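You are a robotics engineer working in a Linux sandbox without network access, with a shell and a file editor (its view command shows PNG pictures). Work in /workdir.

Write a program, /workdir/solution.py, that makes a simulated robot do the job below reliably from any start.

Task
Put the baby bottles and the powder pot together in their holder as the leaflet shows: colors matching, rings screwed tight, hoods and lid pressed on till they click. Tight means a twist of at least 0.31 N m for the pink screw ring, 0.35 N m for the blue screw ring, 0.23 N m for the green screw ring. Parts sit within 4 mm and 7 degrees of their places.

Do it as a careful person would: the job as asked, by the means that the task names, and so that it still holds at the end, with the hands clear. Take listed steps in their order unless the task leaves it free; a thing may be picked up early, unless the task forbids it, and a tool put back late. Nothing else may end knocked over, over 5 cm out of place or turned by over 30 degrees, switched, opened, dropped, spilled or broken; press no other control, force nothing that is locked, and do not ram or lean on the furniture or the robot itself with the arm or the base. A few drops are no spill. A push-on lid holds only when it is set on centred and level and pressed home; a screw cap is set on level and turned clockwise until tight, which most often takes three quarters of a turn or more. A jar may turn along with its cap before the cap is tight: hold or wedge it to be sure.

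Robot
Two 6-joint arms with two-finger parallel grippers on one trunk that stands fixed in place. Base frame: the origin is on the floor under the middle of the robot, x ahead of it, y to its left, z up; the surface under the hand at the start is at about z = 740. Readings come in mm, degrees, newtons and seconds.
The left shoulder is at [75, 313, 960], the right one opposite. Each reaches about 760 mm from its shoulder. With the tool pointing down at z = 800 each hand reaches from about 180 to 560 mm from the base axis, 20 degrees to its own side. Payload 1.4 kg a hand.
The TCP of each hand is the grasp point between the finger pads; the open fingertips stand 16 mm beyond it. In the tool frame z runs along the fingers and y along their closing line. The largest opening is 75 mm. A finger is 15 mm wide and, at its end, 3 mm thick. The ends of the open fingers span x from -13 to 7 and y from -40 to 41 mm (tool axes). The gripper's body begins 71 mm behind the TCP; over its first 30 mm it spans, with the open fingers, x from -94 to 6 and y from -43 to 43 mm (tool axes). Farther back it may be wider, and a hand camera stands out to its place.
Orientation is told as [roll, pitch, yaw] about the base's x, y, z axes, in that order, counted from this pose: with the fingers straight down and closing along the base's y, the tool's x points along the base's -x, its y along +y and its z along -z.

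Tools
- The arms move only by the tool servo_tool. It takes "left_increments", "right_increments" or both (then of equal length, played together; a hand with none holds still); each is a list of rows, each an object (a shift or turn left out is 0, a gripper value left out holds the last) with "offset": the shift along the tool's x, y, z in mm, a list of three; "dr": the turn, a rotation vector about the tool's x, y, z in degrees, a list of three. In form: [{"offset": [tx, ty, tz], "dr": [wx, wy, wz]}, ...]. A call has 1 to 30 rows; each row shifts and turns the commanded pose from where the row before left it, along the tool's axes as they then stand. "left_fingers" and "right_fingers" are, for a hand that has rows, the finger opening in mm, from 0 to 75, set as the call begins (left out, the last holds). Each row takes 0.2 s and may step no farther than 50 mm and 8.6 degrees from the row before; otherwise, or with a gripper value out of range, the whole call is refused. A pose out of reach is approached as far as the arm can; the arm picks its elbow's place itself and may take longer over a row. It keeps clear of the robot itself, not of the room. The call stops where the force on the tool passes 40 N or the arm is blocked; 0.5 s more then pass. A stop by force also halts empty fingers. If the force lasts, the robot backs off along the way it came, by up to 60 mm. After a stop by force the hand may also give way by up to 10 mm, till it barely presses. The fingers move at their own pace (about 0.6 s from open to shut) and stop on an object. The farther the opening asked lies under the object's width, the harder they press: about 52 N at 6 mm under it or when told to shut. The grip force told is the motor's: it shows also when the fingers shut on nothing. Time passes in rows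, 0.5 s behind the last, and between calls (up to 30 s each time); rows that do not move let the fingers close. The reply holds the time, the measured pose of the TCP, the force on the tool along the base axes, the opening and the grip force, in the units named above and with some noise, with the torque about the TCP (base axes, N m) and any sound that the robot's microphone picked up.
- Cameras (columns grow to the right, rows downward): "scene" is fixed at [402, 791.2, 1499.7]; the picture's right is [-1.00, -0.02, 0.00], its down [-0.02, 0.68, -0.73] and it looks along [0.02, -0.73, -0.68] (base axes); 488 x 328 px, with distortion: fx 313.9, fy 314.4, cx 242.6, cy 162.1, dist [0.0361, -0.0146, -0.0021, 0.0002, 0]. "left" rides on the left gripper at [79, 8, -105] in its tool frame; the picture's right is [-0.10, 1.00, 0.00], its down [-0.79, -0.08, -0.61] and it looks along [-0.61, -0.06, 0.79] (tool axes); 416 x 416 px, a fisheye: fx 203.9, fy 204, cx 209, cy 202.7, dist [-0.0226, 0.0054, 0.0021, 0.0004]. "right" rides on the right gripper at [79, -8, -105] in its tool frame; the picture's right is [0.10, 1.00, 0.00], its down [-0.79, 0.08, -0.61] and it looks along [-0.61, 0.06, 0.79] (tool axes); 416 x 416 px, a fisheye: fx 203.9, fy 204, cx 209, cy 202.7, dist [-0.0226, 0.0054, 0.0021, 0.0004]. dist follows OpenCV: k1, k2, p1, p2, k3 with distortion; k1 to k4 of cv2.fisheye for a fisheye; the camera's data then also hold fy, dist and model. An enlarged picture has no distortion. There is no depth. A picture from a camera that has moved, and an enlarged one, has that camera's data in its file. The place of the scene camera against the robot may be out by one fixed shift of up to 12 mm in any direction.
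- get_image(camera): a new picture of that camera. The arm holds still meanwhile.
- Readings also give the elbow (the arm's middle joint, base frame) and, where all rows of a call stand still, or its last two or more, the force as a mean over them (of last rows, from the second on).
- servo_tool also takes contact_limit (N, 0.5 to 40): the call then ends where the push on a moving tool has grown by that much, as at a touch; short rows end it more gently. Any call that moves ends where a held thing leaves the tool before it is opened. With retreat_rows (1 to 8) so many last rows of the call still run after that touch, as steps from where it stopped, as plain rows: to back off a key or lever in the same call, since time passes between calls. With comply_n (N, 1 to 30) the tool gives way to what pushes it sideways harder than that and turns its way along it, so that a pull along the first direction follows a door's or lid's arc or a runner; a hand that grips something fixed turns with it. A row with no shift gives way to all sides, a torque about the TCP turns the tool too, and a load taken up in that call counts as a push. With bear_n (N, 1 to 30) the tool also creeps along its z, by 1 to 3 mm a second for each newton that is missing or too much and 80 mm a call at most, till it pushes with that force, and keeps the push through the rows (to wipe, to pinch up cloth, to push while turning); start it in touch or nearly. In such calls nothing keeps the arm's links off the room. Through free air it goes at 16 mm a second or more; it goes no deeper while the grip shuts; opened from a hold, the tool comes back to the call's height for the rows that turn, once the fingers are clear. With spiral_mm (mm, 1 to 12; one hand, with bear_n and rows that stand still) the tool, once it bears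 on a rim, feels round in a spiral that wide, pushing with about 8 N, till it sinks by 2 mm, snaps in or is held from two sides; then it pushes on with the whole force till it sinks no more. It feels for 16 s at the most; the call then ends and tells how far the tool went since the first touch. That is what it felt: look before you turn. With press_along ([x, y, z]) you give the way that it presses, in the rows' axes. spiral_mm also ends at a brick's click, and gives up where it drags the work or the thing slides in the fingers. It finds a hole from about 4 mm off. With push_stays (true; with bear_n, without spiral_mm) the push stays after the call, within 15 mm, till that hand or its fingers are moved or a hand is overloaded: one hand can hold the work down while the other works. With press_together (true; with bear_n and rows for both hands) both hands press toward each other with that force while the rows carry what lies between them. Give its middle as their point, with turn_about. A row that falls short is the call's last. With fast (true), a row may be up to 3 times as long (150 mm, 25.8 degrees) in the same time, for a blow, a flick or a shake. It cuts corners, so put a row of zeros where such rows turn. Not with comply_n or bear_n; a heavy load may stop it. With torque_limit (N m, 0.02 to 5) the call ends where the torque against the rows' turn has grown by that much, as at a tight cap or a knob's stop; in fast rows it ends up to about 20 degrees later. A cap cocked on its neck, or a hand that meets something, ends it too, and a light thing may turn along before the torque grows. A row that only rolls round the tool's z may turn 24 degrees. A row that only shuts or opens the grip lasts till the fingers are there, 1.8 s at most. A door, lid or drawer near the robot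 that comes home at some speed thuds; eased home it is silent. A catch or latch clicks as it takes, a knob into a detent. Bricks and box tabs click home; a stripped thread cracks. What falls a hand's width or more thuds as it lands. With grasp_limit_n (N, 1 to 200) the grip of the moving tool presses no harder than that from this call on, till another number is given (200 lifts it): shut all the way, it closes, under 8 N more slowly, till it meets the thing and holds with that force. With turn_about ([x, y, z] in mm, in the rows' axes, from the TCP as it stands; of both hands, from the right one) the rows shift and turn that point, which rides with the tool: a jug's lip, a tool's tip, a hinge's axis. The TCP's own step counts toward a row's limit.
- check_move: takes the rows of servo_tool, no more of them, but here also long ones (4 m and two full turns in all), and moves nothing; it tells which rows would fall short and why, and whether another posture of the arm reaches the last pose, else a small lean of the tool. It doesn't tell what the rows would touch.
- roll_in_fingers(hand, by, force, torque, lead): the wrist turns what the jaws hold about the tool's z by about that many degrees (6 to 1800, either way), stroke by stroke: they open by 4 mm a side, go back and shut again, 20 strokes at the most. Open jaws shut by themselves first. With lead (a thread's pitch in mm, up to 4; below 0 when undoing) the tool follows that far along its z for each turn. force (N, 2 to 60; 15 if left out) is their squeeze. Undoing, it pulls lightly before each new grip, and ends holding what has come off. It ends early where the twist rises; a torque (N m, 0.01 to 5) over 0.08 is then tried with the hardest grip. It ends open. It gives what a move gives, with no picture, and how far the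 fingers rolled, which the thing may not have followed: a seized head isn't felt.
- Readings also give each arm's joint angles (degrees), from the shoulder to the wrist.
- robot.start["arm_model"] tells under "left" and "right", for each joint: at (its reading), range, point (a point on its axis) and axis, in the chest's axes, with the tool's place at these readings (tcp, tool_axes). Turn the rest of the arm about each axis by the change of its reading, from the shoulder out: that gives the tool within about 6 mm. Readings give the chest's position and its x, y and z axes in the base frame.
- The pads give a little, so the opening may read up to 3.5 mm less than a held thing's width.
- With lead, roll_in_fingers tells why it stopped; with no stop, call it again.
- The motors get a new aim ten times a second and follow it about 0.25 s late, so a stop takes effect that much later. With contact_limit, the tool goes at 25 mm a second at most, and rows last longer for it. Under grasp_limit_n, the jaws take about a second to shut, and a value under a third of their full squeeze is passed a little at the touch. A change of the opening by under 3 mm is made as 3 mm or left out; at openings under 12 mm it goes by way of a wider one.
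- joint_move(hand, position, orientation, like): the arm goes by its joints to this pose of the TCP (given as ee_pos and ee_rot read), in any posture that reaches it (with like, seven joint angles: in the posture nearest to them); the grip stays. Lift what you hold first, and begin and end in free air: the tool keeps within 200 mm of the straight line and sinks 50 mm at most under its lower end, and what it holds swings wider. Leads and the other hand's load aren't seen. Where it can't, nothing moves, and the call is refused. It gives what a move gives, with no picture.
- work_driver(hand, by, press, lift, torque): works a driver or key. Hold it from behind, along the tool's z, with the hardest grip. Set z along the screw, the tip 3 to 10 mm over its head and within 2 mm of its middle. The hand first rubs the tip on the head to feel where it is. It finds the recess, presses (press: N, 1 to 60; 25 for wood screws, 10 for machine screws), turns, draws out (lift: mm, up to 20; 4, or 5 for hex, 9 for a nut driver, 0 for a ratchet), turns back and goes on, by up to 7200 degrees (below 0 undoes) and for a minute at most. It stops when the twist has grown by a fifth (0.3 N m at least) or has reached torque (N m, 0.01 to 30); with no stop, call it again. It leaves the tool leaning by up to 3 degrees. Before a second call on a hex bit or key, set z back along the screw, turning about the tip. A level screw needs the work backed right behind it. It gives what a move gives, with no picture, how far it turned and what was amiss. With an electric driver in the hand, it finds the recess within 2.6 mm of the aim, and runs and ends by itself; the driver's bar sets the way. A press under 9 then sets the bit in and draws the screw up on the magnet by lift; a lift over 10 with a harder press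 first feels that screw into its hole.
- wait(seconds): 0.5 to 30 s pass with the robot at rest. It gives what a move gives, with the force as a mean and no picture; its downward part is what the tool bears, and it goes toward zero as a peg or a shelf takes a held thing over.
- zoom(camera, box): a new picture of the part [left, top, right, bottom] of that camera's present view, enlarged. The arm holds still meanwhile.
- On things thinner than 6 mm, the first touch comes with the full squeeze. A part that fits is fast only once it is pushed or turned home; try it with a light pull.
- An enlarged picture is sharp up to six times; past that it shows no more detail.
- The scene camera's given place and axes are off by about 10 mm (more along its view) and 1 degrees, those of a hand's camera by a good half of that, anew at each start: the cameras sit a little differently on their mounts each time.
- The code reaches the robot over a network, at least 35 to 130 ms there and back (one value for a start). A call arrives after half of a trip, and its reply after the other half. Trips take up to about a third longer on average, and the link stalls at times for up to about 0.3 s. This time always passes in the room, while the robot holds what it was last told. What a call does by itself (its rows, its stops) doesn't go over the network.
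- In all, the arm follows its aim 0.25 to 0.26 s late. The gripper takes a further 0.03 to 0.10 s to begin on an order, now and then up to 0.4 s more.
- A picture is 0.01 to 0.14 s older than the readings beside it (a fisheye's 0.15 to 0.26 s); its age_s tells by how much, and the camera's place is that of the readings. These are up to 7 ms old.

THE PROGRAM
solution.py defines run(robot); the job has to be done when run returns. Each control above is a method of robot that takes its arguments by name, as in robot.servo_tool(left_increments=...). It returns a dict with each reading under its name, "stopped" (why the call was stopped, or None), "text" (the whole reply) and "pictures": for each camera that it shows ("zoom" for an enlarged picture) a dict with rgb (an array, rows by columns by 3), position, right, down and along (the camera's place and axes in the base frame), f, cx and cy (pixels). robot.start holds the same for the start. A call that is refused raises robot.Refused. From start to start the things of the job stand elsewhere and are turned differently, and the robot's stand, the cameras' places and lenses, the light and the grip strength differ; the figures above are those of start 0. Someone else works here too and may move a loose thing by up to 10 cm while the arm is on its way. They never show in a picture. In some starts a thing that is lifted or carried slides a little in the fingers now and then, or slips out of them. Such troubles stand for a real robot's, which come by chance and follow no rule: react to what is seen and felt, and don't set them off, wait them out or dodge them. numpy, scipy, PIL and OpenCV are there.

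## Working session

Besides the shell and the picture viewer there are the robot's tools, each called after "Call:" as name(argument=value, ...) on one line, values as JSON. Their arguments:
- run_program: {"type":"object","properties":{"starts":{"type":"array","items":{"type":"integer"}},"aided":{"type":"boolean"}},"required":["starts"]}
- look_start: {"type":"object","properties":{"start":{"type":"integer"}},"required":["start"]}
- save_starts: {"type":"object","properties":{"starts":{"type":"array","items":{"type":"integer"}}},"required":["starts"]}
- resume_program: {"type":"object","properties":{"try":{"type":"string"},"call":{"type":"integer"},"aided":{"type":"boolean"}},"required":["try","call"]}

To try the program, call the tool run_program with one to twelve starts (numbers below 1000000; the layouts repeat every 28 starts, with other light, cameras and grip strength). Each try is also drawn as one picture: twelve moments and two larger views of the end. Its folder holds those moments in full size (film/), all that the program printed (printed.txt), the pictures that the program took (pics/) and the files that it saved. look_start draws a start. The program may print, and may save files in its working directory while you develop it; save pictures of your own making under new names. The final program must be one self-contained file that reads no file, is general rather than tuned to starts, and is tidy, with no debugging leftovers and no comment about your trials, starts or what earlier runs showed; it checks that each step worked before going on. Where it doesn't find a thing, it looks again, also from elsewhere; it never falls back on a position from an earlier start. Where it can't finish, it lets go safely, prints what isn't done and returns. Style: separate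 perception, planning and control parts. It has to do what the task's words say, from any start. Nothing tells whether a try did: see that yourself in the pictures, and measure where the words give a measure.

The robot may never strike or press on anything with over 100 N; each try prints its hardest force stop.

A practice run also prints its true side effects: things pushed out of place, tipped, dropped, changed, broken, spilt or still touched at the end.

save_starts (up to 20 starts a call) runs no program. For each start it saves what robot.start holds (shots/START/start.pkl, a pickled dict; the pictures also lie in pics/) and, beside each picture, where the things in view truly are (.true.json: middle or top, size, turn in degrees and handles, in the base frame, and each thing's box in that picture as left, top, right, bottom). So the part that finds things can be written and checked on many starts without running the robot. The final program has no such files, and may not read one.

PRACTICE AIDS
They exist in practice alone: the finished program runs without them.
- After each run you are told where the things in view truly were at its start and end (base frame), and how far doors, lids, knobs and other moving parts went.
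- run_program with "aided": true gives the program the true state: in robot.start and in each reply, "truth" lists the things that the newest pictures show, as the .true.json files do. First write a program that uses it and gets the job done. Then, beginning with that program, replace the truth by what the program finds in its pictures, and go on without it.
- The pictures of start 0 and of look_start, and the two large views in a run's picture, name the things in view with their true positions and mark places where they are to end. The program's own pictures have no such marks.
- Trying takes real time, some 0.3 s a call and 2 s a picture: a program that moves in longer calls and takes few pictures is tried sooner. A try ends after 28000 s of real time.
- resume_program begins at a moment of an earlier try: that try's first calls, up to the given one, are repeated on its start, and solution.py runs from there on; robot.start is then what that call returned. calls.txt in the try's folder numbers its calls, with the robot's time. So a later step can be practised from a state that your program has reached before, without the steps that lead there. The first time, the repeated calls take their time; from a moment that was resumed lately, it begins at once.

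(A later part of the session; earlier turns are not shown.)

```bash
cd /workdir && cat src/h_plan.py
```

```text
# =============================================================================
# Planning
# =============================================================================

SPINS = np.arange(0.0, 360.0, 10.0)
BODY_FRONT = 115.0
BLOCKER_COST = 8.0
HOP_COST = 3.0
WEDGE = 14.0
TWIST = 40.0


@dataclass
class Handling:
    """How a kind of part is gripped and set in its place."""
    height: float   # of the grip on the part's axis
    depth: float    # of the grip beyond the TCP
    floor: float    # the height on the part that the fingertips stay over
    width: float
    opening: float
    force: float
    early: float    # how far over its last height it is let go
    gate: float     # how far over that it has to be centred
    lift: float     # how far over that it is clear of its stack
    ease: float     # the lean of the tool that begins to make setting it in place harder
    leans: tuple = ((-60, 70),)

    def __post_init__(self):
        self.lean = np.concatenate([np.arange(low, high + 1, 2.5) for low, high in self.leans])
        lean = self.lean[:, None] + 0 * SPINS
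        tip = (FINGERTIP - self.depth) * np.cos(np.radians(lean)) + 8.0 * np.abs(np.sin(np.radians(lean)))
        height = np.maximum(self.height, self.floor + tip)
        self.grasps = pose(height[..., None] * Z, tool_rotation(SPINS, lean)) @ pose(-self.depth * Z)


HANDLING = {
    "bottle": Handling(72.0, 8.0, 0.0, 51.3, 68, 40, 0.0, 30, 55, 28),
    "pot": Handling(40.0, 8.0, 30.0, 51.5, 68, 40, 0.0, 30, 55, 28),
    "vent": Handling(88.5, 8.0, 0.0, 33.5, 48, 22, 12.0, 0, 95, 40, ((-110, 135),)),
    "teat": Handling(9.0, 10.5, 6.0, 26.6, 44, 10, 0.0, 14, 40, 20),
    "ring": Handling(7.0, 10.5, 2.5, 51.3, 66, 45, 6.4, 16, 62, 18),
    "hood": Handling(24.0, 6.0, 10.0, 50.3, 66, 59, 0.0, 13, 56, 18),
    "lid": Handling(7.0, 10.5, 2.5, 51.3, 66, 59, 0.0, 13, 40, 18),
    "well": Handling(12.0, 8.0, 5.0, 63.7, 74, 59, 0.0, 0, 45, 45),
}
# Grips that only serve to bring a part out of a tight or a far place: a vent's tube, a ring's collar, a teat's tip.
SPARE_GRIPS = {
    "vent": Handling(48.0, 11.5, 0.0, 7.2, 24, 22, 0.0, 0, 0, 45, ((-135, -65), (82.5, 135))),
    "ring": Handling(18.0, 12.5, 13.8, 43.0, 58, 25, 0.0, 0, 0, 45),
    "teat": Handling(29.0, 11.0, 0.0, 10.0, 32, 8, 0.0, 0, 0, 45),
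}


class Mishap(Exception):
    """A step did not go as planned."""


@dataclass
class Carry:
    """One hand takes a part and sets it down. grasp is the tool in the part's frame, end the tool's last pose."""
    hand: str
    part: Part
    handling: Handling
    grasp: np.ndarray
    goal: Part
    end: np.ndarray
    cost: float


@dataclass
class Hold:
    """A part in a hand. inside is its pose in tool axes now, taken the same at first, origin its former pose."""
    hand: str
    part: Part
    handling: Handling
    inside: np.ndarray
    taken: np.ndarray
    origin: np.ndarray

    @property
    def skin(self):
        """The load's surface in tool axes; a well stands for the whole holder."""
        along_holder = WELL_OFFSETS - WELL_OFFSETS[WELL_ORDER.index(self.part.colour)] if self.part.kind == "well" else [0]
        return np.vstack([apply(self.inside, self.part.shape.skin + offset * X) for offset in along_holder])


def approach_height(part):
    """How far over its grasp the open fingers are clear of a part."""
    handling = HANDLING[part.kind]
    if part.axis[2] < 0.9:
        return max(45.0, part.shape.radius + 36)
    return max(handling.lift, 45.0, part.shape.height - handling.height + 22)


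def strain(points):
    """A quick guess, for each hand, of how awkward it is to work at points on the table."""
    radius = np.array([length(flat(points - arm_base(hand))) for hand in SIDE])
    return (np.maximum(radius - 440, 0) / 90) ** 2 + (np.maximum(290 - radius, 0) / 60) ** 2


def cheapest(costs):
    return min(own.min() for own in costs.values())


def longest_run(flags):
    """First index and length of the longest run of true flags round a circle."""
    twice = np.r_[flags, flags]
    return max(((i, int(np.argmin(np.r_[twice[i:i + len(flags)], False]))) for i in range(len(flags))),
               key=lambda run: run[1])


def paced(hand, route, speed):
    """Joint angles along a route, one set for each row of at most speed mm."""
    knots = np.linspace(0, len(route) - 1, 24 * (len(route) - 1) + 1)
    fine = np.stack([np.interp(knots, np.arange(len(route)), column) for column in route.T], 1)
    poses = forward(hand, fine)
    steps = inverse(poses[:-1]) @ poses[1:]
    cost = np.maximum(length(steps[:, :3, 3]), 6.0 * length(turn_vector(steps[:, :3, :3])))
    done = np.r_[0, np.cumsum(cost + 1e-6)]
    count = int(np.ceil(done[-1] / speed))
    count += min(count - 1, 2)
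    pace = np.minimum(np.minimum(np.arange(1, count + 1), np.arange(count, 0, -1)), 3.0)
    marks = np.cumsum(pace) / pace.sum() * done[-1]
    return np.stack([np.interp(marks, done, column) for column in fine.T], 1)


class Planner:
    """Chooses grasps, resting places and ways for the arms. site holds the wells as they are to stand."""

    def __init__(self, models, room, parts):
        self.models, self.room, self.parts = models, room, parts
        self.site = self.wells
        self.front = min(part.centre[0] for part in parts)

    @property
    def wells(self):
        return [part for part in self.parts if part.kind == "well"]

    def others(self, *parts):
        return [other for other in self.parts if other not in parts]

    def moving_with(self, part):
        return self.wells if part.kind == "well" else [part]

    def stack(self, well):
        return [well] + sorted((p for p in self.parts if p.well is well), key=lambda p: STEPS.index(p.kind))

    def later(self, part, well):
        """What will stand round a part when its turn comes."""
        step = STEPS.index(part.kind)
        stacks = [Part(kind, own.colour, pose()).seated(own) for own in self.site for kind in STACKS[own.colour]
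                  if STEPS.index(kind) < step + (own is not well)]
        return self.site + stacks + [p for p in self.others(part) if p.loose and STEPS.index(p.kind) >= step]

    def gaps(self, hand, q, opening, obstacles, load=np.zeros((0, 3))):
        """How far the arm and its load stay from the table, the robot's body, the room and each obstacle."""
        middles, radii = gripper_balls(hand, opening)
        tools, joints = self.models[hand].tool(q), arm_chain(hand, q)[1]
        forearm = joints[:, 3:4] + np.array([[0.0], [0.25], [0.5]]) * (joints[:, 2:3] - joints[:, 3:4])
        points = np.concatenate([forearm, apply(tools, np.vstack([middles, load]))], 1)
        radii = np.r_[np.full(3, 38.0), radii, np.zeros(len(load))]
        gaps = np.full((3 + len(obstacles), len(q)), 99.0)
        gaps[0] = (points[..., 2] - TABLE - radii).min(1)
        gaps[1] = (points[..., 0] - BODY_FRONT - radii)[:, 3:].min(1)
        gaps[2] = (self.room.distance(points) - radii).min(1)
        for row, part in zip(gaps[3:], obstacles):
            near = (length(points[:, ::3] - part.centre) < 150).any(1)
            row[near] = (part.shape.distance(apply(inverse(part.pose), points[near])) - radii).min(1)
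        return gaps

    def rate(self, hand, tools, lift, opening, obstacles, ease, grace=0.0):
        """The cost of working at each tool pose, coming down from lift mm above it; inf where that can't be.

        grace narrows the margins, so that a plan need not be given up for a small correction.
        """
        q, high = (self.models[hand].joints(shifted(tools, height * Z)) for height in (0.0, lift))
        room = np.minimum(joint_room(q), joint_room(high)) + grace / 2
        fit = (room > 2.5) & (np.minimum(q[..., 2], high[..., 2]) > 21 - grace) & (np.abs(tools[..., 2, 1]) < 0.65)
        costs = np.full(fit.shape, np.inf)
        if fit.any():
            q, gaps = q[fit], self.gaps(hand, q[fit], opening, obstacles) + grace
            price = np.r_[np.inf, np.inf, [BLOCKER_COST if part.loose else np.inf for part in obstacles]]
            costs[fit] = ((angle_between(tools[fit][:, :3, 2], -Z) / ease) ** 2 + 6 * tools[fit][:, 2, 1] ** 2
                          + 1.5 * ramp(room[fit], 14, 2) ** 2 + 2 * ramp(q[:, 2], 55, 21) ** 2
                          + 0.3 * (q[:, 5] / 90) ** 2 + 2 * (ramp(gaps[1:], 16, 2) ** 2).sum(0)
                          + np.where(gaps[1:] < 2, price[:, None], 0).sum(0) + np.where(gaps[0] < 1.5, np.inf, 0))
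        return costs

    def picks(self, part, obstacles, grips=HANDLING):
        """For each hand, the costs of taking the part or of setting it down there, by lean and spin."""
        handling = grips[part.kind]
        tools = part.frame @ handling.grasps
        if part.kind == "well":
            tools[:, SPINS % 180 != 90] = np.nan
        return {hand: self.rate(hand, tools, approach_height(part), handling.opening, obstacles, 45) for hand in SIDE}

    def seats(self, goal, obstacles):
        handling = HANDLING[goal.kind]
        tools = shifted(goal.frame @ handling.grasps, handling.early * Z)
        return {hand: self.rate(hand, tools, handling.lift, handling.opening, obstacles, handling.ease)
                for hand in SIDE}

    def still_fits(self, carry):
        """Whether a carry's grasp can be taken as things now stand."""
        part, opening = carry.part, carry.handling.opening
        obstacles = [p.at(p.pose, fixed=True) for p in self.others(*self.moving_with(part))]
        return np.isfinite(self.rate(carry.hand, (part.frame @ carry.grasp)[None], 30.0, opening, obstacles, 45, 3.0)[0])

    def stance(self, hold, goal, now):
        """The tool pose that sets a held part down at its goal, not far from the pose now; None if there is none."""
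        handling, spins = hold.handling, np.arange(0.0, 1 if goal.kind == "well" else 360, 5.0)
        tools = goal.frame @ pose(rotation=about(2, spins)) @ inverse(hold.inside)
        tips = apply(tools[0], gripper_balls(hold.hand, handling.width)[0])[:, 2].min()
        tools = shifted(tools, Z * (handling.early if goal.well else np.clip(TABLE + 2 - tips, 0, 8)))
        obstacles = [p.at(p.pose, fixed=True) for p in self.others(*self.moving_with(hold.part))]
        lift, ease = (handling.lift, handling.ease) if goal.well else (30.0, 45)
        costs = self.rate(hold.hand, tools, lift, handling.opening, obstacles, ease, 3.0)
        costs += angle_between(tools[:, :3, 0], now[:3, 0]) / 120
        return tools[costs.argmin()] if np.isfinite(costs.min()) else None

    def refuge(self, hold, now):
        """A tool pose that puts a held part back where it was, or else on a free place of the table."""
        part = hold.part.at(hold.origin)
        places = [[part]] if part.skin[:, 2].min() < TABLE + 12 else []
        if part.loose:
            places += itertools.islice(self.resting_places(hold.part), 60)
        stances = (self.stance(replace(hold, inside=inside), rest, now)
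                   for inside in (hold.inside, hold.taken) for ways in places for rest in ways)
        return next((tool for tool in stances if tool is not None), None)

    def touch(self, part):
        """The hand and the tool pose with which shut fingertips best rest on a part's top."""
        top = part.foot + part.shape.height * Z
        tools = pose(top, tool_rotation(SPINS, np.arange(0.0, 41.0, 5.0)[:, None])) @ pose(-FINGERTIP * Z)
        obstacles = [other for other in self.others(part) if other.well is not part.well]
        costs = {hand: self.rate(hand, tools, 30.0, 0.0, obstacles, 15) for hand in SIDE}
        hand = min(costs, key=lambda own: costs[own].min())
        if np.isinf(costs[hand].min()):
            raise Mishap("there is no room to press it")
        return hand, tools.reshape(-1, 4, 4)[costs[hand].argmin()]

    def viewpoint(self, hold, hover, top, tried):
        """A new tool pose near hover from which the camera looks down on a stack's top, past what the hand holds."""
        model, gripper = self.models[hold.hand], gripper_blocks(hold.handling.width)
        offsets = [radius * direction(SPINS[::3]) + height * Z for radius, height in ((52, 5), (52, 40), (30, 40))]
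        tools = shifted(hover, np.vstack(offsets + [5 * Z]))
        q, rim = model.joints(tools), top.centre + (top.shape.radius + 4) * direction(SPINS[::2])
        gaps = self.gaps(hold.hand, np.nan_to_num(q), hold.handling.width, self.others(hold.part), hold.skin).min(0)
        costs = 3 * ramp(joint_room(q), 8, 0) + 99 * (joint_room(q) < 0) + 20 * ramp(gaps, 16, 0) ** 2
        costs += sum(2.0 * (length((tools - tool)[:, :3, 3]) < 40) for tool in tried)
        for index, tool in enumerate(tools):
            camera = tool @ model.mount
            sight = top.centre - camera[:3, 3]
            bodies = [(block, tool) for block in gripper] + [(hold.part.shape, tool @ hold.inside)]
            costs[index] += (6 * occluded(camera[:3, 3], rim, bodies).mean() + (tool - hover)[2, 3] / 60
                             + ((angle_between(sight, -Z) - 14) / 22) ** 2 + (angle_between(sight, camera[:3, 2]) / 45) ** 4)
        return tools[costs.argmin()]

    @staticmethod
    def join(part, picks, goal, places, grips=HANDLING):
        """The best carry. Both ends share the lean; only for the holder they share the spin, too."""
        handling, options = grips[part.kind], []
        for hand in SIDE:
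            rest = places[hand] if part.kind == "well" else places[hand].min(1, keepdims=True)
            total = picks[hand] + rest
            lean, spin = np.unravel_index(total.argmin(), total.shape)
            last = spin if part.kind == "well" else places[hand][lean].argmin()
            end = shifted(goal.frame @ handling.grasps[lean, last], handling.early * Z * bool(goal.well))
            options.append(Carry(hand, part, handling, handling.grasps[lean, spin], goal, end, total[lean, spin]))
        return min(options, key=lambda carry: carry.cost)

    def resting_places(self, part, well=None, reserved=np.zeros((0, 3))):
        """Free places on the table for a part on its way to a well, the most promising first."""
        spots = np.array(box(np.arange(self.front, 620, 22.0), np.arange(-500, 501, 22.0), [TABLE]))
        taken = np.vstack([other.skin for other in self.others(part) + self.site] + [reserved])
        margin = np.minimum(length(flat(spots[:, None] - taken)).min(1), self.room.space(spots) + 6) - part.shape.reach
        promise = ((strain(part.centre)[:, None] + 0.4 * strain(spots)).min(0) + length(spots - part.centre) / 600
                   + (strain((well or part).foot)[:, None] + strain(spots)).min(0) + 2 * ramp(margin, 70, 15) ** 2)
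        promise[(margin < 18) | (length(flat(spots - part.centre)) < 45) & (part.kind != "vent")] = np.inf
        while np.isfinite(promise.min()):
            spot = spots[promise.argmin()]
            promise[length(spots - spot) < 40] = np.inf
            if part.kind != "vent":
                yield [part.at(pose(spot))]
                continue
            ways = [part.at(resting_pose(spot - 87 * direction(a), a, *USUAL_RESTS["vent"][0])) for a in SPINS[::2]]
            yield [way for way in ways if self.room.space(way.skin).min() > 10
                   and length(flat(way.skin[:, None] - taken)).min() > 14]

    def hop(self, part, reserved=np.zeros((0, 3))):
        """The carry to a resting place from which the part gets to its well best, at the cost of both."""
        well, others = self.well_for(part), self.others(part)
        grips, picks = HANDLING, self.picks(part, others)
        if part.kind in SPARE_GRIPS and cheapest(self.picks(part, others, SPARE_GRIPS)) + 3 < cheapest(picks):
            grips, picks = SPARE_GRIPS, self.picks(part, others, SPARE_GRIPS)
        later, goal = self.later(part, well), part.seated(well)
        seats, options = self.seats(goal, later), []
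        for ways in itertools.islice(self.resting_places(part, well, reserved), 50 * np.isfinite(cheapest(picks))):
            for rest in ways:
                carry = self.join(part, picks, rest, self.picks(rest, others, grips), grips)
                if np.isfinite(carry.cost):
                    carry.cost += min(self.join(rest, self.picks(rest, later), goal, seats).cost, 15.0)
                    options.append(carry)
            if len(options) >= (40 if part.kind == "vent" else 10):
                break
        return min(options, key=lambda carry: carry.cost, default=None)

    def well_for(self, part):
        """The well that a loose part is meant for: the one it is over, or else by its rank from right to left."""
        alike = sorted((p for p in self.parts if p.loose and p.name == part.name), key=lambda p: p.centre[1])
        filled = [p.well.colour for p in self.parts if p.kind == part.kind and p.well]
        wells = sorted((w for w in self.site if part.suits(w) and w.colour not in filled), key=lambda w: w.foot[1])
        under = [w for w in wells if length(flat(w.foot - part.centre)) < 22 and part.centre[2] > TABLE + 70]
        return (under + [wells[alike.index(part)]])[0]

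    def unblocked(self, carry, depth=0):
        """The carry itself or, where a loose part is in its way, the carry that takes that one aside."""
        if carry is None or not np.isfinite(carry.cost) or depth > 3:
            raise Mishap("there is no way to take it")
        obstacles = [part for part in self.others(carry.part) if part.loose]
        tools = np.array([carry.part.frame @ carry.grasp, carry.end])
        opening = carry.handling.opening
        gaps = self.gaps(carry.hand, self.models[carry.hand].joints(tools), opening, obstacles)[3:].min(1)
        if gaps.min(initial=99) >= 2:
            return carry
        blocker = obstacles[gaps.argmin()]
        reserved = apply(tools, gripper_balls(carry.hand, opening)[0]).reshape(-1, 3)
        return self.unblocked(self.hop(blocker, reserved), depth + 1)

    def next_carry(self, part, hops):
        """The next carry on a loose part's way into the holder; hops tells how many it has had."""
        well, others = self.well_for(part), self.others(part)
        picks, goal = self.picks(part, others), part.seated(well)
        carry = self.join(part, picks, goal, self.seats(goal, others))
        if carry.cost > HOP_COST * (1 + hops) + cheapest(picks) or np.isinf(carry.cost):
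            hop = self.hop(part)
            if hop and hop.cost + HOP_COST * (1 + hops) < carry.cost:
                carry = hop
        return self.unblocked(carry)

    def rescue(self):
        """A carry that brings out a part which could not be taken once the holder is filled, if there is one."""
        for part in (p for p in self.parts if p.loose):
            well = self.well_for(part)
            later = cheapest(self.picks(part, self.later(part, well)))
            if later > 5 and later > 2 + cheapest(self.picks(part, self.others(part))):
                return self.unblocked(self.hop(part))
        return None

    def site_costs(self, feet):
        """For holders whose wells stand at the given feet, a guess of what the job would cost."""
        radius = np.array([length(flat(feet - arm_base(hand))) for hand in SIDE])
        screwing = ((np.maximum(radius - 440, 0) / 45) ** 2 + (np.maximum(290 - radius, 0) / 30) ** 2).min(0)
        costs = screwing[:, :3].sum(1) + 3 * (ramp(self.room.distance(feet + 60 * Z), 130, 50) ** 2).sum(1)
        for part in (p for p in self.parts if p.loose):
            there = strain(feet[:, WELL_ORDER.index(self.well_for(part).colour)])
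            direct = (np.maximum(strain(part.centre)[:, None], there) + 2 * there).min(0)
            costs += np.minimum(direct, HOP_COST + strain(part.centre).min() + 2 * there.min(0))
            gap = length(flat(feet[:, :, None] - part.skin[::3])).min((1, 2)) - 50
            costs += HOP_COST * np.where(gap < 6, 1.0, 0.2 * ramp(gap, 50, 6))
        return costs

    def holder_carry(self):
        """Chooses where the holder is to stand and tells the next carry toward that; none if it stands well."""
        wells = self.site = self.wells
        poses = np.array(box(np.arange(self.front, 540, 15.0), np.arange(-300, 301, 20.0), np.arange(-180, 180, 10.0)))
        feet = flat(poses)[:, None] + WELL_OFFSETS[:, None] * direction(poses[:, 2:]) + wells[0].foot[2] * Z
        swing = np.abs(wrap(poses[:, 2] - heading(wells[0].pose[:3, 0])))
        keep = (self.room.space(feet).min(1) > 48) & (swing < 115) & (feet[..., 0].min(1) >= self.front)
        costs = self.site_costs(feet[keep]) + 2 * HOP_COST + swing[keep] / 60
        staying = self.site_costs(np.array([[well.foot for well in wells]]))[0]
        picks = {index: self.picks(wells[index], self.others(*wells)) for index in (1, 2)}
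        for place in poses[keep][np.argsort(costs)[:min(200, np.sum(costs < staying))]]:
            site = holder_wells(flat(place), place[2])
            in_way = [part for part in self.others(*wells)
                      if min(length(flat(part.skin - well.foot)).min() for well in site) < 56]
            rest = [part for part in self.others(*wells, *in_way)]
            carry = min((self.join(wells[i], picks[i], site[i], self.picks(site[i], rest)) for i in picks),
                        key=lambda option: option.cost)
            if np.isfinite(carry.cost):
                self.site = site
                if not in_way:
                    return self.unblocked(carry)
                return self.unblocked(self.hop(in_way[0]))
        return None

    @staticmethod
    def detours(start, goal):
        """Ways between two sets of joint angles, from the straight one to those that rise or draw the arm in."""
        up = np.array([0, -1, 0, 1, 0, 0])
        rises = sorted(itertools.product((0, 6, 13, 22), repeat=2), key=sum)
        for first, second in rises:
            yield [start + first * up, goal + second * up]
        for drawn_in in ([10, 90, 70], [-8, 85, 80]):
            for first, second in rises:
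                middle = [np.r_[q[0], drawn_in, 90, q[5]] for q in (start, goal)]
                yield [start + first * up, *middle, goal + second * up]

    def route(self, hand, start, goal, opening, obstacles, load, upright=None):
        """Joint angles on the clearest way through the air. upright is an axis of the tool that has to stay so."""
        model, best = self.models[hand], (-np.inf, None)
        for knots in self.detours(start, goal):
            knots = np.clip(knots, JOINT_MIN + 1, JOINT_MAX - 1)
            path = np.vstack([start, paced(hand, np.vstack([start, knots, goal]), 20.0)])
            tools = model.tool(path)
            if upright is not None:
                level = model.joints(turned(tools, align(tools[:, :3, :3] @ upright, Z), tools[:, :3, 3]))[1:-1]
                path[1:-1] = np.where(joint_room(level)[:, None] > 0, level, path[1:-1])
            gaps = self.gaps(hand, path, opening, obstacles, load)
            gone = np.r_[0, np.cumsum(length(np.diff(tools[:, :3, 3], axis=0)))]
            wanted = np.minimum(gaps[:, :1] + 0.1 * gone, gaps[:, -1:] + 0.1 * (gone[-1] - gone)).clip(max=25)
            score = (gaps - wanted).min() + 3
            if score > best[0] + 1:
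                best = (score, path[1:])
            if score >= 0:
                break
        return best[1]

    def stroke(self, ring, hands=SIDE):
        """The hand and the tool poses of the best clockwise stroke round a ring, and the ring's wedging grip."""
        handling, options = HANDLING["ring"], []
        tools = ring.frame @ handling.grasps[np.isin(handling.lean, np.arange(0, 46, 5))]
        obstacles = [part for part in self.others(ring) if part.well is not ring.well]
        for hand in hands:
            wedge = self.wedge(hand, ring, tools, obstacles)
            for row, costs in zip(tools, self.rate(hand, tools, 50.0, handling.opening, obstacles, 20)):
                first, count = longest_run(costs < min(costs.min() + 3, BLOCKER_COST))
                run = (first + np.arange(count))[::-1][:19] % len(SPINS)
                if count > 4 and np.isfinite(wedge[0]):
                    options.append((600 / (10 * len(run) - 10) + costs[run].mean() + wedge[0], hand, row[run], *wedge[1:]))
        if not options:
            raise Mishap("there is no room to turn it")
        return min(options, key=lambda option: option[0])[1:]

    def wedge(self, hand, ring, tools, obstacles):
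        """The cost of the best way to jam a bottle in its well, the grip on its ring and the axis to lean it about.

        It leans along the holder, so that this can't tip, and the fingers close that way, so that it can't swing.
        """
        foot, options, lengthwise = ring.well.foot, [], ring.well.pose[:3, 0]
        grips = tools[np.abs(wrap(2 * (heading(tools[..., :3, 1]) - heading(lengthwise) - TWIST / 2))) <= 30]
        upright = self.rate(hand, grips, 50.0, HANDLING["ring"].opening, obstacles, 25)
        for sign in (1, -1):
            axis, costs = sign * np.cross(Z, lengthwise), upright + 2.0 * (sign < 0)
            for twist in (0, -TWIST):
                leaning = turned(grips, turn(WEDGE * axis) @ about(2, twist), foot)
                q = self.models[hand].joints(leaning)
                gaps = self.gaps(hand, np.nan_to_num(q), HANDLING["ring"].width, obstacles).min(0)
                costs = costs + 3 * ramp(gaps, 6, -6) + ramp(joint_room(q), 12, 0) + np.where(joint_room(q) < 0, np.inf, 0)
            options.append((costs.min(), grips[costs.argmin()], axis))
        return min(options, key=lambda option: option[0])
```

```bash
cd /workdir && cat src/i_control.py src/g_closeup.py
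```

```text
# =============================================================================
# Control
# =============================================================================

def read_pose(reply, hand):
    rotation = Rotation.from_euler("xyz", reply[hand + "_ee_rot"], degrees=True).as_matrix()
    return pose(reply[hand + "_ee_pos"], rotation @ DOWN)


def read_joints(reply, hand):
    """The joint angles, sharpened by the finer reading of the TCP."""
    q = np.delete(np.array(reply[hand + "_joint angles"], float), 2)
    told, reckoned = read_pose(reply, hand), forward(hand, q)
    miss = np.r_[told[:3, 3] - reckoned[:3, 3], turn_vector(told[:3, :3] @ reckoned[:3, :3].T)]
    weight = 1 / np.array([0.1, 0.1, 0.1, 0.07, 0.07, 0.07])
    slope = weight[:, None] * jacobian(hand, q)
    return q + np.linalg.solve(slope.T @ slope + np.eye(6) / 0.06 ** 2, slope.T @ (weight * miss))


def steps_between(poses):
    """The steps from pose to pose, cut up where they are too long for a row."""
    steps = []
    for step in inverse(poses[:-1]) @ poses[1:]:
        count = int(max(length(step[:3, 3]) / 49.0, length(turn_vector(step[:3, :3])) / 8.5)) + 1
        marks = blend(pose(), step, np.linspace(0, 1, count + 1))
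        steps += list(inverse(marks[:-1]) @ marks[1:])
    return steps


class Arm:
    """One arm with its readings. Friction makes each joint trail its command, which is made up for here."""

    def __init__(self, body, hand):
        self.body, self.hand = body, hand
        picture = body.reply["pictures"][hand]
        self.lens = Lens(picture)
        self.model = ArmModel(hand, inverse(read_pose(body.reply, hand)) @ camera_pose(picture))
        self.q, self.command = read_joints(body.reply, hand), None
        self.slack, self.droop = np.zeros(6), np.zeros(6)
        self.trail = np.array([0.25, 0.7, 0.4, 0.55, 0.45, 0.5])

    @property
    def tool(self):
        return self.model.tool(self.q, self.slack)

    @property
    def opening(self):
        return self.reading("gripper_width")

    @property
    def aim(self):
        """The joint angles that the motors are now told to hold."""
        q = inverse_kinematics(self.hand, self.command)
        return np.where(np.isnan(q), self.q, q)

    def reading(self, name):
        return self.body.reply[f"{self.hand}_{name}"]

    def note(self, way):
        q = read_joints(self.body.reply, self.hand)
        self.slack = np.where(way != 0, way, np.clip(self.slack + (q - self.q) / 0.3, -1, 1))
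        self.q = q

    def learn(self, way):
        surprise = np.clip(self.aim - self.q - self.droop - self.trail * way, -0.8, 0.8) * (way != 0)
        self.droop += 0.15 * surprise
        self.trail = np.clip(self.trail + 0.15 * surprise * way, 0.1, 1.3)

    def relax(self):
        """After a stop or a push the commanded pose is not known; this sets it to the measured one."""
        if self.command is None:
            self.command = read_pose(self.body.reply, self.hand)
            self.body.call("joint_move", hand=self.hand, position=self.reading("ee_pos"),
                           orientation=self.reading("ee_rot"), like=self.reading("joint angles"))

    def steps(self, route, speed):
        """The steps of the commanded pose that lead the joints along a route, and the way that each last moves."""
        self.relax()
        path = paced(self.hand, np.vstack([self.q, route]), speed)
        ways, way, turning = [], np.zeros(6), self.q.copy()
        for q in path:
            moved = (np.abs(q - turning) > 0.12) | ((q - turning) * way > 0)
            way = np.where(moved, np.sign(q - turning), way)
            turning = np.where(moved, q, turning)
            ways.append(way)
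        aims = np.clip(path + self.droop + self.trail * np.array(ways), JOINT_MIN, JOINT_MAX)
        return steps_between(np.concatenate([self.command[None], forward(self.hand, aims)])), way

    def move(self, route, speed=40.0, **options):
        """Follows a route; a soft part that gives way in the grip stops the arm as if lost, so it goes on then."""
        for _ in range(3):
            stopped = self.body.move({self.hand: route}, speed, **options)
            if "left the tool" not in (stopped or ""):
                break
            route = route[min(length(np.array(route) - self.q).argmin() + 1, len(route) - 1):]
        return stopped

    def line(self, *tools, speed=22.0, **options):
        """Moves the tool straight from pose to pose; tells why it stopped, if it did."""
        ends = [self.tool, *tools]
        path = self.model.joints(np.concatenate([blend(a, b, np.linspace(0.2, 1, 5)) for a, b in zip(ends, tools)]))
        if joint_room(path).min() < -2:
            raise Mishap("it is out of reach")
        return self.move(path, speed, **options)

    def centre(self, point, target, within):
        """Brings a point in tool axes over a target with the wrist's joints, which have the least friction."""
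        for _ in range(3):
            miss = (target - apply(self.tool, point))[:2]
            if length(miss) < within:
                break
            self.relax()
            slope = jacobian(self.hand, self.q, apply(forward(self.hand, self.q), point))[:2, 3:5]
            change = np.clip(np.linalg.solve(slope.T @ slope + 0.2 * np.eye(2), slope.T @ miss), -1.5, 1.5)
            way = np.r_[0, 0, 0, np.sign(change) * (np.abs(change) > 0.1), 0]
            goal = np.where(way != 0, self.q + np.r_[0, 0, 0, change, 0] + self.droop + self.trail * way, self.aim)
            run_up = goal - way * (2 * self.trail + 0.9)
            commands = forward(self.hand, np.array([self.aim, run_up, run_up, (run_up + goal) / 2, goal]))
            self.body.play({self.hand: steps_between(commands)}, {self.hand: way})

    def hold(self, rows, **options):
        return self.body.play({self.hand: rows * [pose()]}, **options)

    def open(self, width):
        self.relax()
        self.hold(2, **{self.hand + "_fingers": float(width)})

    def shut(self, force):
        self.hold(6, grasp_limit_n=force, **{self.hand + "_fingers": 0})

    def bear(self, force, steps, **options):
        """Makes steps while the tool pushes straight down with a force; tells why it stopped, if it did."""
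        return self.body.play({self.hand: steps}, bear_n=force, press_along=(-self.tool[2, :3]).tolist(), **options)

    def swing(self, rotation, point):
        """Turns the commanded pose slowly about a point, both in tool axes; any push stays."""
        count = int(np.ceil(length(rotation) / 2.5))
        return self.body.play({self.hand: count * [turned(pose(), turn(rotation / count), point)] + 2 * [pose()]})

    def torque(self, axis):
        """The torque on the tool about an axis through the TCP, given in tool axes."""
        return float(self.tool[:3, :3] @ axis @ self.reading("ft_torque"))

    def picture(self):
        return Picture(self.body.call("get_image", camera=self.hand)["pictures"][self.hand], self)

    def enlarged(self, region):
        return self.body.call("zoom", camera=self.hand, box=region)["pictures"]["zoom"]

    def close_up(self, parts, margin):
        return Picture(self.enlarged(framing(self.lens, self.tool @ self.model.mount, parts, margin)), self)


class Body:
    """The robot's controls, with the state of both arms kept up to date. sounds is all that it has heard."""

    def __init__(self, robot):
        self.robot, self.reply, self.sounds = robot, robot.start, []
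        self.arms = {hand: Arm(self, hand) for hand in SIDE}

    def call(self, control, ways=None, **arguments):
        try:
            reply = getattr(self.robot, control)(**arguments)
        except self.robot.Refused as refusal:
            raise Mishap(f"a call was refused ({refusal})") from refusal
        if reply.get("heard"):
            self.sounds.append(str(reply["heard"]))
        if "left_ee_pos" in reply:
            self.reply = reply
            for hand, arm in self.arms.items():
                arm.note((ways or {}).get(hand, np.zeros(6)))
        return reply

    def play(self, steps, ways=None, **options):
        """Plays a list of steps for each moving hand; tells why it stopped, if it did."""
        count = max(len(own) for own in steps.values())
        for first in range(0, count, 30):
            chunks = {hand: [*own, *count * [pose()]][first:min(first + 30, count)] for hand, own in steps.items()}
            rows = {hand + "_increments": [{"offset": step[:3, 3].tolist(), "dr": turn_vector(step[:3, :3]).tolist()}
                                           for step in chunk] for hand, chunk in chunks.items()}
            stopped = self.call("servo_tool", ways, **rows, **options)["stopped"]
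            for hand, chunk in chunks.items():
                arm = self.arms[hand]
                known = arm.command is not None and not stopped and "bear_n" not in options
                arm.command = np.linalg.multi_dot([arm.command, *chunk]) if known else None
            if stopped:
                return stopped
        return None

    def move(self, routes, speed=40.0, **options):
        """Moves each hand through its list of joint angles, easing in and out; tells why it stopped, if it did."""
        steps, ways = {}, {}
        for hand, route in routes.items():
            steps[hand], ways[hand] = self.arms[hand].steps(route, speed)
        stopped = self.play(steps, ways, **options)
        if not stopped:
            for hand in routes:
                self.arms[hand].learn(ways[hand])
        return stopped


# =============================================================================
# Perception: close looks and things that have moved
# =============================================================================

def framing(lens, camera, parts, margin):
    """The square of a camera's view that holds the parts, with a margin in mm."""
    points = apply(inverse(camera), np.vstack([part.skin for part in parts]))
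    pixels = lens.project(points)
    low, high = pixels.min(0), pixels.max(0)
    half = np.clip(max(high - low) / 2 + margin * lens.focal[0] / length(points.mean(0)), 35, 130)
    middle = np.clip((low + high) / 2, half, lens.size - half)
    return np.round(np.r_[middle - half, middle + half]).astype(int).tolist()


def grounded(part):
    """The part's pose, put on the table if it is seen in it or barely over it."""
    gap = part.skin[:, 2].min() - TABLE
    return shifted(part.pose, -gap * Z) if gap < 4 else part.pose


def shift_all(parts, motion):
    for part in parts:
        part.pose = motion @ part.pose


def level_part(motion, point):
    """What a motion does within the table's plane, at a point."""
    return shifted(turned(pose(), about(2, heading(motion[:3, 0])), point), flat(apply(motion, point) - point))


def fit_tilted(picture, part, others, search, spread, tilt, axes=np.eye(3), pivot=None):
    """The part as it is fitted with the given freedom, and the score of that."""
    fit = fit_parts(picture, [part], search, spread, tilt, others, axes, pivot)
    found = part.at(fit.motion @ part.pose)
    return found, float(np.sqrt(fit.quality * overlap(picture, found, others)))


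def fit_held(picture, part):
    """The part as it truly sits between the fingers, where it may have slid and swung. A teat may be squashed."""
    axes, pivot = picture.tool[:3, :3], apply(picture.tool, 8.0 * Z)
    across = axes[:, 1] @ part.pose[:3, :3]
    gives = (0.0, 0.17) if part.kind == "teat" else (0.0,)

    def fitted(angle, search, spread, swing):
        options = []
        for squash in (pose(rotation=np.eye(3) - give * np.outer(across, across)) for give in gives):
            guess = part.at(turned(part.pose, turn(angle * axes[:, 1]), pivot) @ squash)
            found, score = fit_tilted(picture, guess, (), search, spread, swing, axes, pivot)
            options.append((part.at(found.pose @ np.linalg.inv(squash)), score))
        return max(options, key=lambda option: option[1])

    best = fitted(0, 6.0, (3, 1, 2), (2, 5, 5) if part.kind == "vent" else (0.7, 3, 0.7))
    for angle in (0, -12, 12, -26, 26):
        if best[1] < 0.6:
            found, score = fitted(angle, 16.0, (10, 1, 10), (2, 6, 2))
            best = max(best, (found, score - 0.08), key=lambda option: option[1])
    return best


def fit_seated(picture, part, others):
    """The part as it sits on its stack, maybe askew, and the score of that."""
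    best = fit_tilted(picture, part, others, 9.0, (6, 6, 4), (3, 3, 0))
    for angle in range(0, 360, 60):
        if best[1] < 0.55:
            guess = part.at(shifted(turned(part.pose, turn(22 * direction(angle)), part.foot), 6 * Z))
            found, score = fit_tilted(picture, guess, others, 14.0, (10, 10, 5), (9, 9, 0))
            best = max(best, (found, score - 0.08), key=lambda option: option[1])
    return best


def rim_search(picture, wells):
    """The motion that best lays the wells' rims on their colours, within a hand's width of where they were."""
    cell, middle, azimuth = 4.0, np.mean([well.foot for well in wells], 0), heading(wells[0].pose[:3, 0])
    line = cell * np.arange(-70, 71)
    pixels = picture.pixels(middle + np.reshape(box(line, line, [wells[0].shape.height]), (len(line), -1, 3)))
    rim = (np.abs(np.hypot(*np.indices((19, 19)) - 9) * cell - 30) < 2.6).astype(np.float32)
    moves = np.array(box(line[42:-42], line[42:-42], np.arange(-60.0, 61.0, 3.0)))
    scores = 0.0
    for well, offset in zip(wells, WELL_OFFSETS):
        match = cv2.filter2D(sample(picture.paint(well), pixels) * picture.lens.covers(pixels), -1, rim)
        at = np.round((moves + offset * direction(azimuth + moves[:, 2]))[:, :2] / cell).astype(int) + 70
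        scores = scores + match[at[:, 0], at[:, 1]]
    move = moves[scores.argmax()]
    return shifted(turned(pose(), about(2, move[2]), middle), flat(move))


def follow_holder(picture, fixed, others):
    """Moves the wells and what is in them to where the picture shows them; tells if they may be lost."""
    wells = [part for part in fixed if part.kind == "well"]
    middle = np.mean([well.foot for well in wells], 0)

    def fitted(motion):
        moved = [part.at(motion @ part.pose) for part in fixed]
        fit = fit_parts(picture, [p for p in moved if p.kind == "well"], 9.0, (15, 15, 2), (0, 0, 4),
                        others + [p for p in moved if p.kind != "well"])
        return fit.quality, level_part(fit.motion @ motion, middle)

    shown = sum(outline(picture, well, others + [p for p in fixed if p is not well]).share
                for well in wells if length(well.foot - picture.eye) < 430 and picture.sees(well.centre, -20))
    if shown < 1.2:
        return False
    quality, motion = fitted(pose())
    if quality < 0.45:
        second = fitted(rim_search(picture, wells))
        quality, motion = second if second[0] > quality + 0.12 else (quality, motion)
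    if quality > 0.4:
        shift_all(fixed, motion)
    return quality < 0.25


def follow_part(picture, part, others):
    """Moves a loose part to where the picture shows it; tells if it is gone from its place to nowhere in view."""
    if (length(part.centre - picture.eye) > 430 or not picture.sees(part.centre, 15)
            or outline(picture, part, others).share < 0.7):
        return False
    best = judge(picture, part, 8.0, others, 2.0)
    if best.score < 0.45:
        near = [s for s in detect(picture, [(part.kind, part.colour)], others, True)
                if length(s.part.centre - part.centre) < 150 and s.score > max(0.55, best.score + 0.2)]
        best = max([best] + near, key=lambda sighting: sighting.score)
    if best.score > 0.55 and length(flat(best.part.centre - part.centre)) > 5:
        part.pose = grounded(best.part)
    return best.score < 0.15


def review(picture, parts, carried):
    """Brings the parts' places up to date with a wide picture, and tells which ones it misses."""
    fixed = [part for part in parts if not part.loose and part not in carried]
    gone = fixed if fixed and follow_holder(picture, fixed, [p for p in parts if p not in fixed]) else []
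    return gone + [part for part in parts if part.loose and part not in carried
                   and follow_part(picture, part, [p for p in parts if p is not part])]
```

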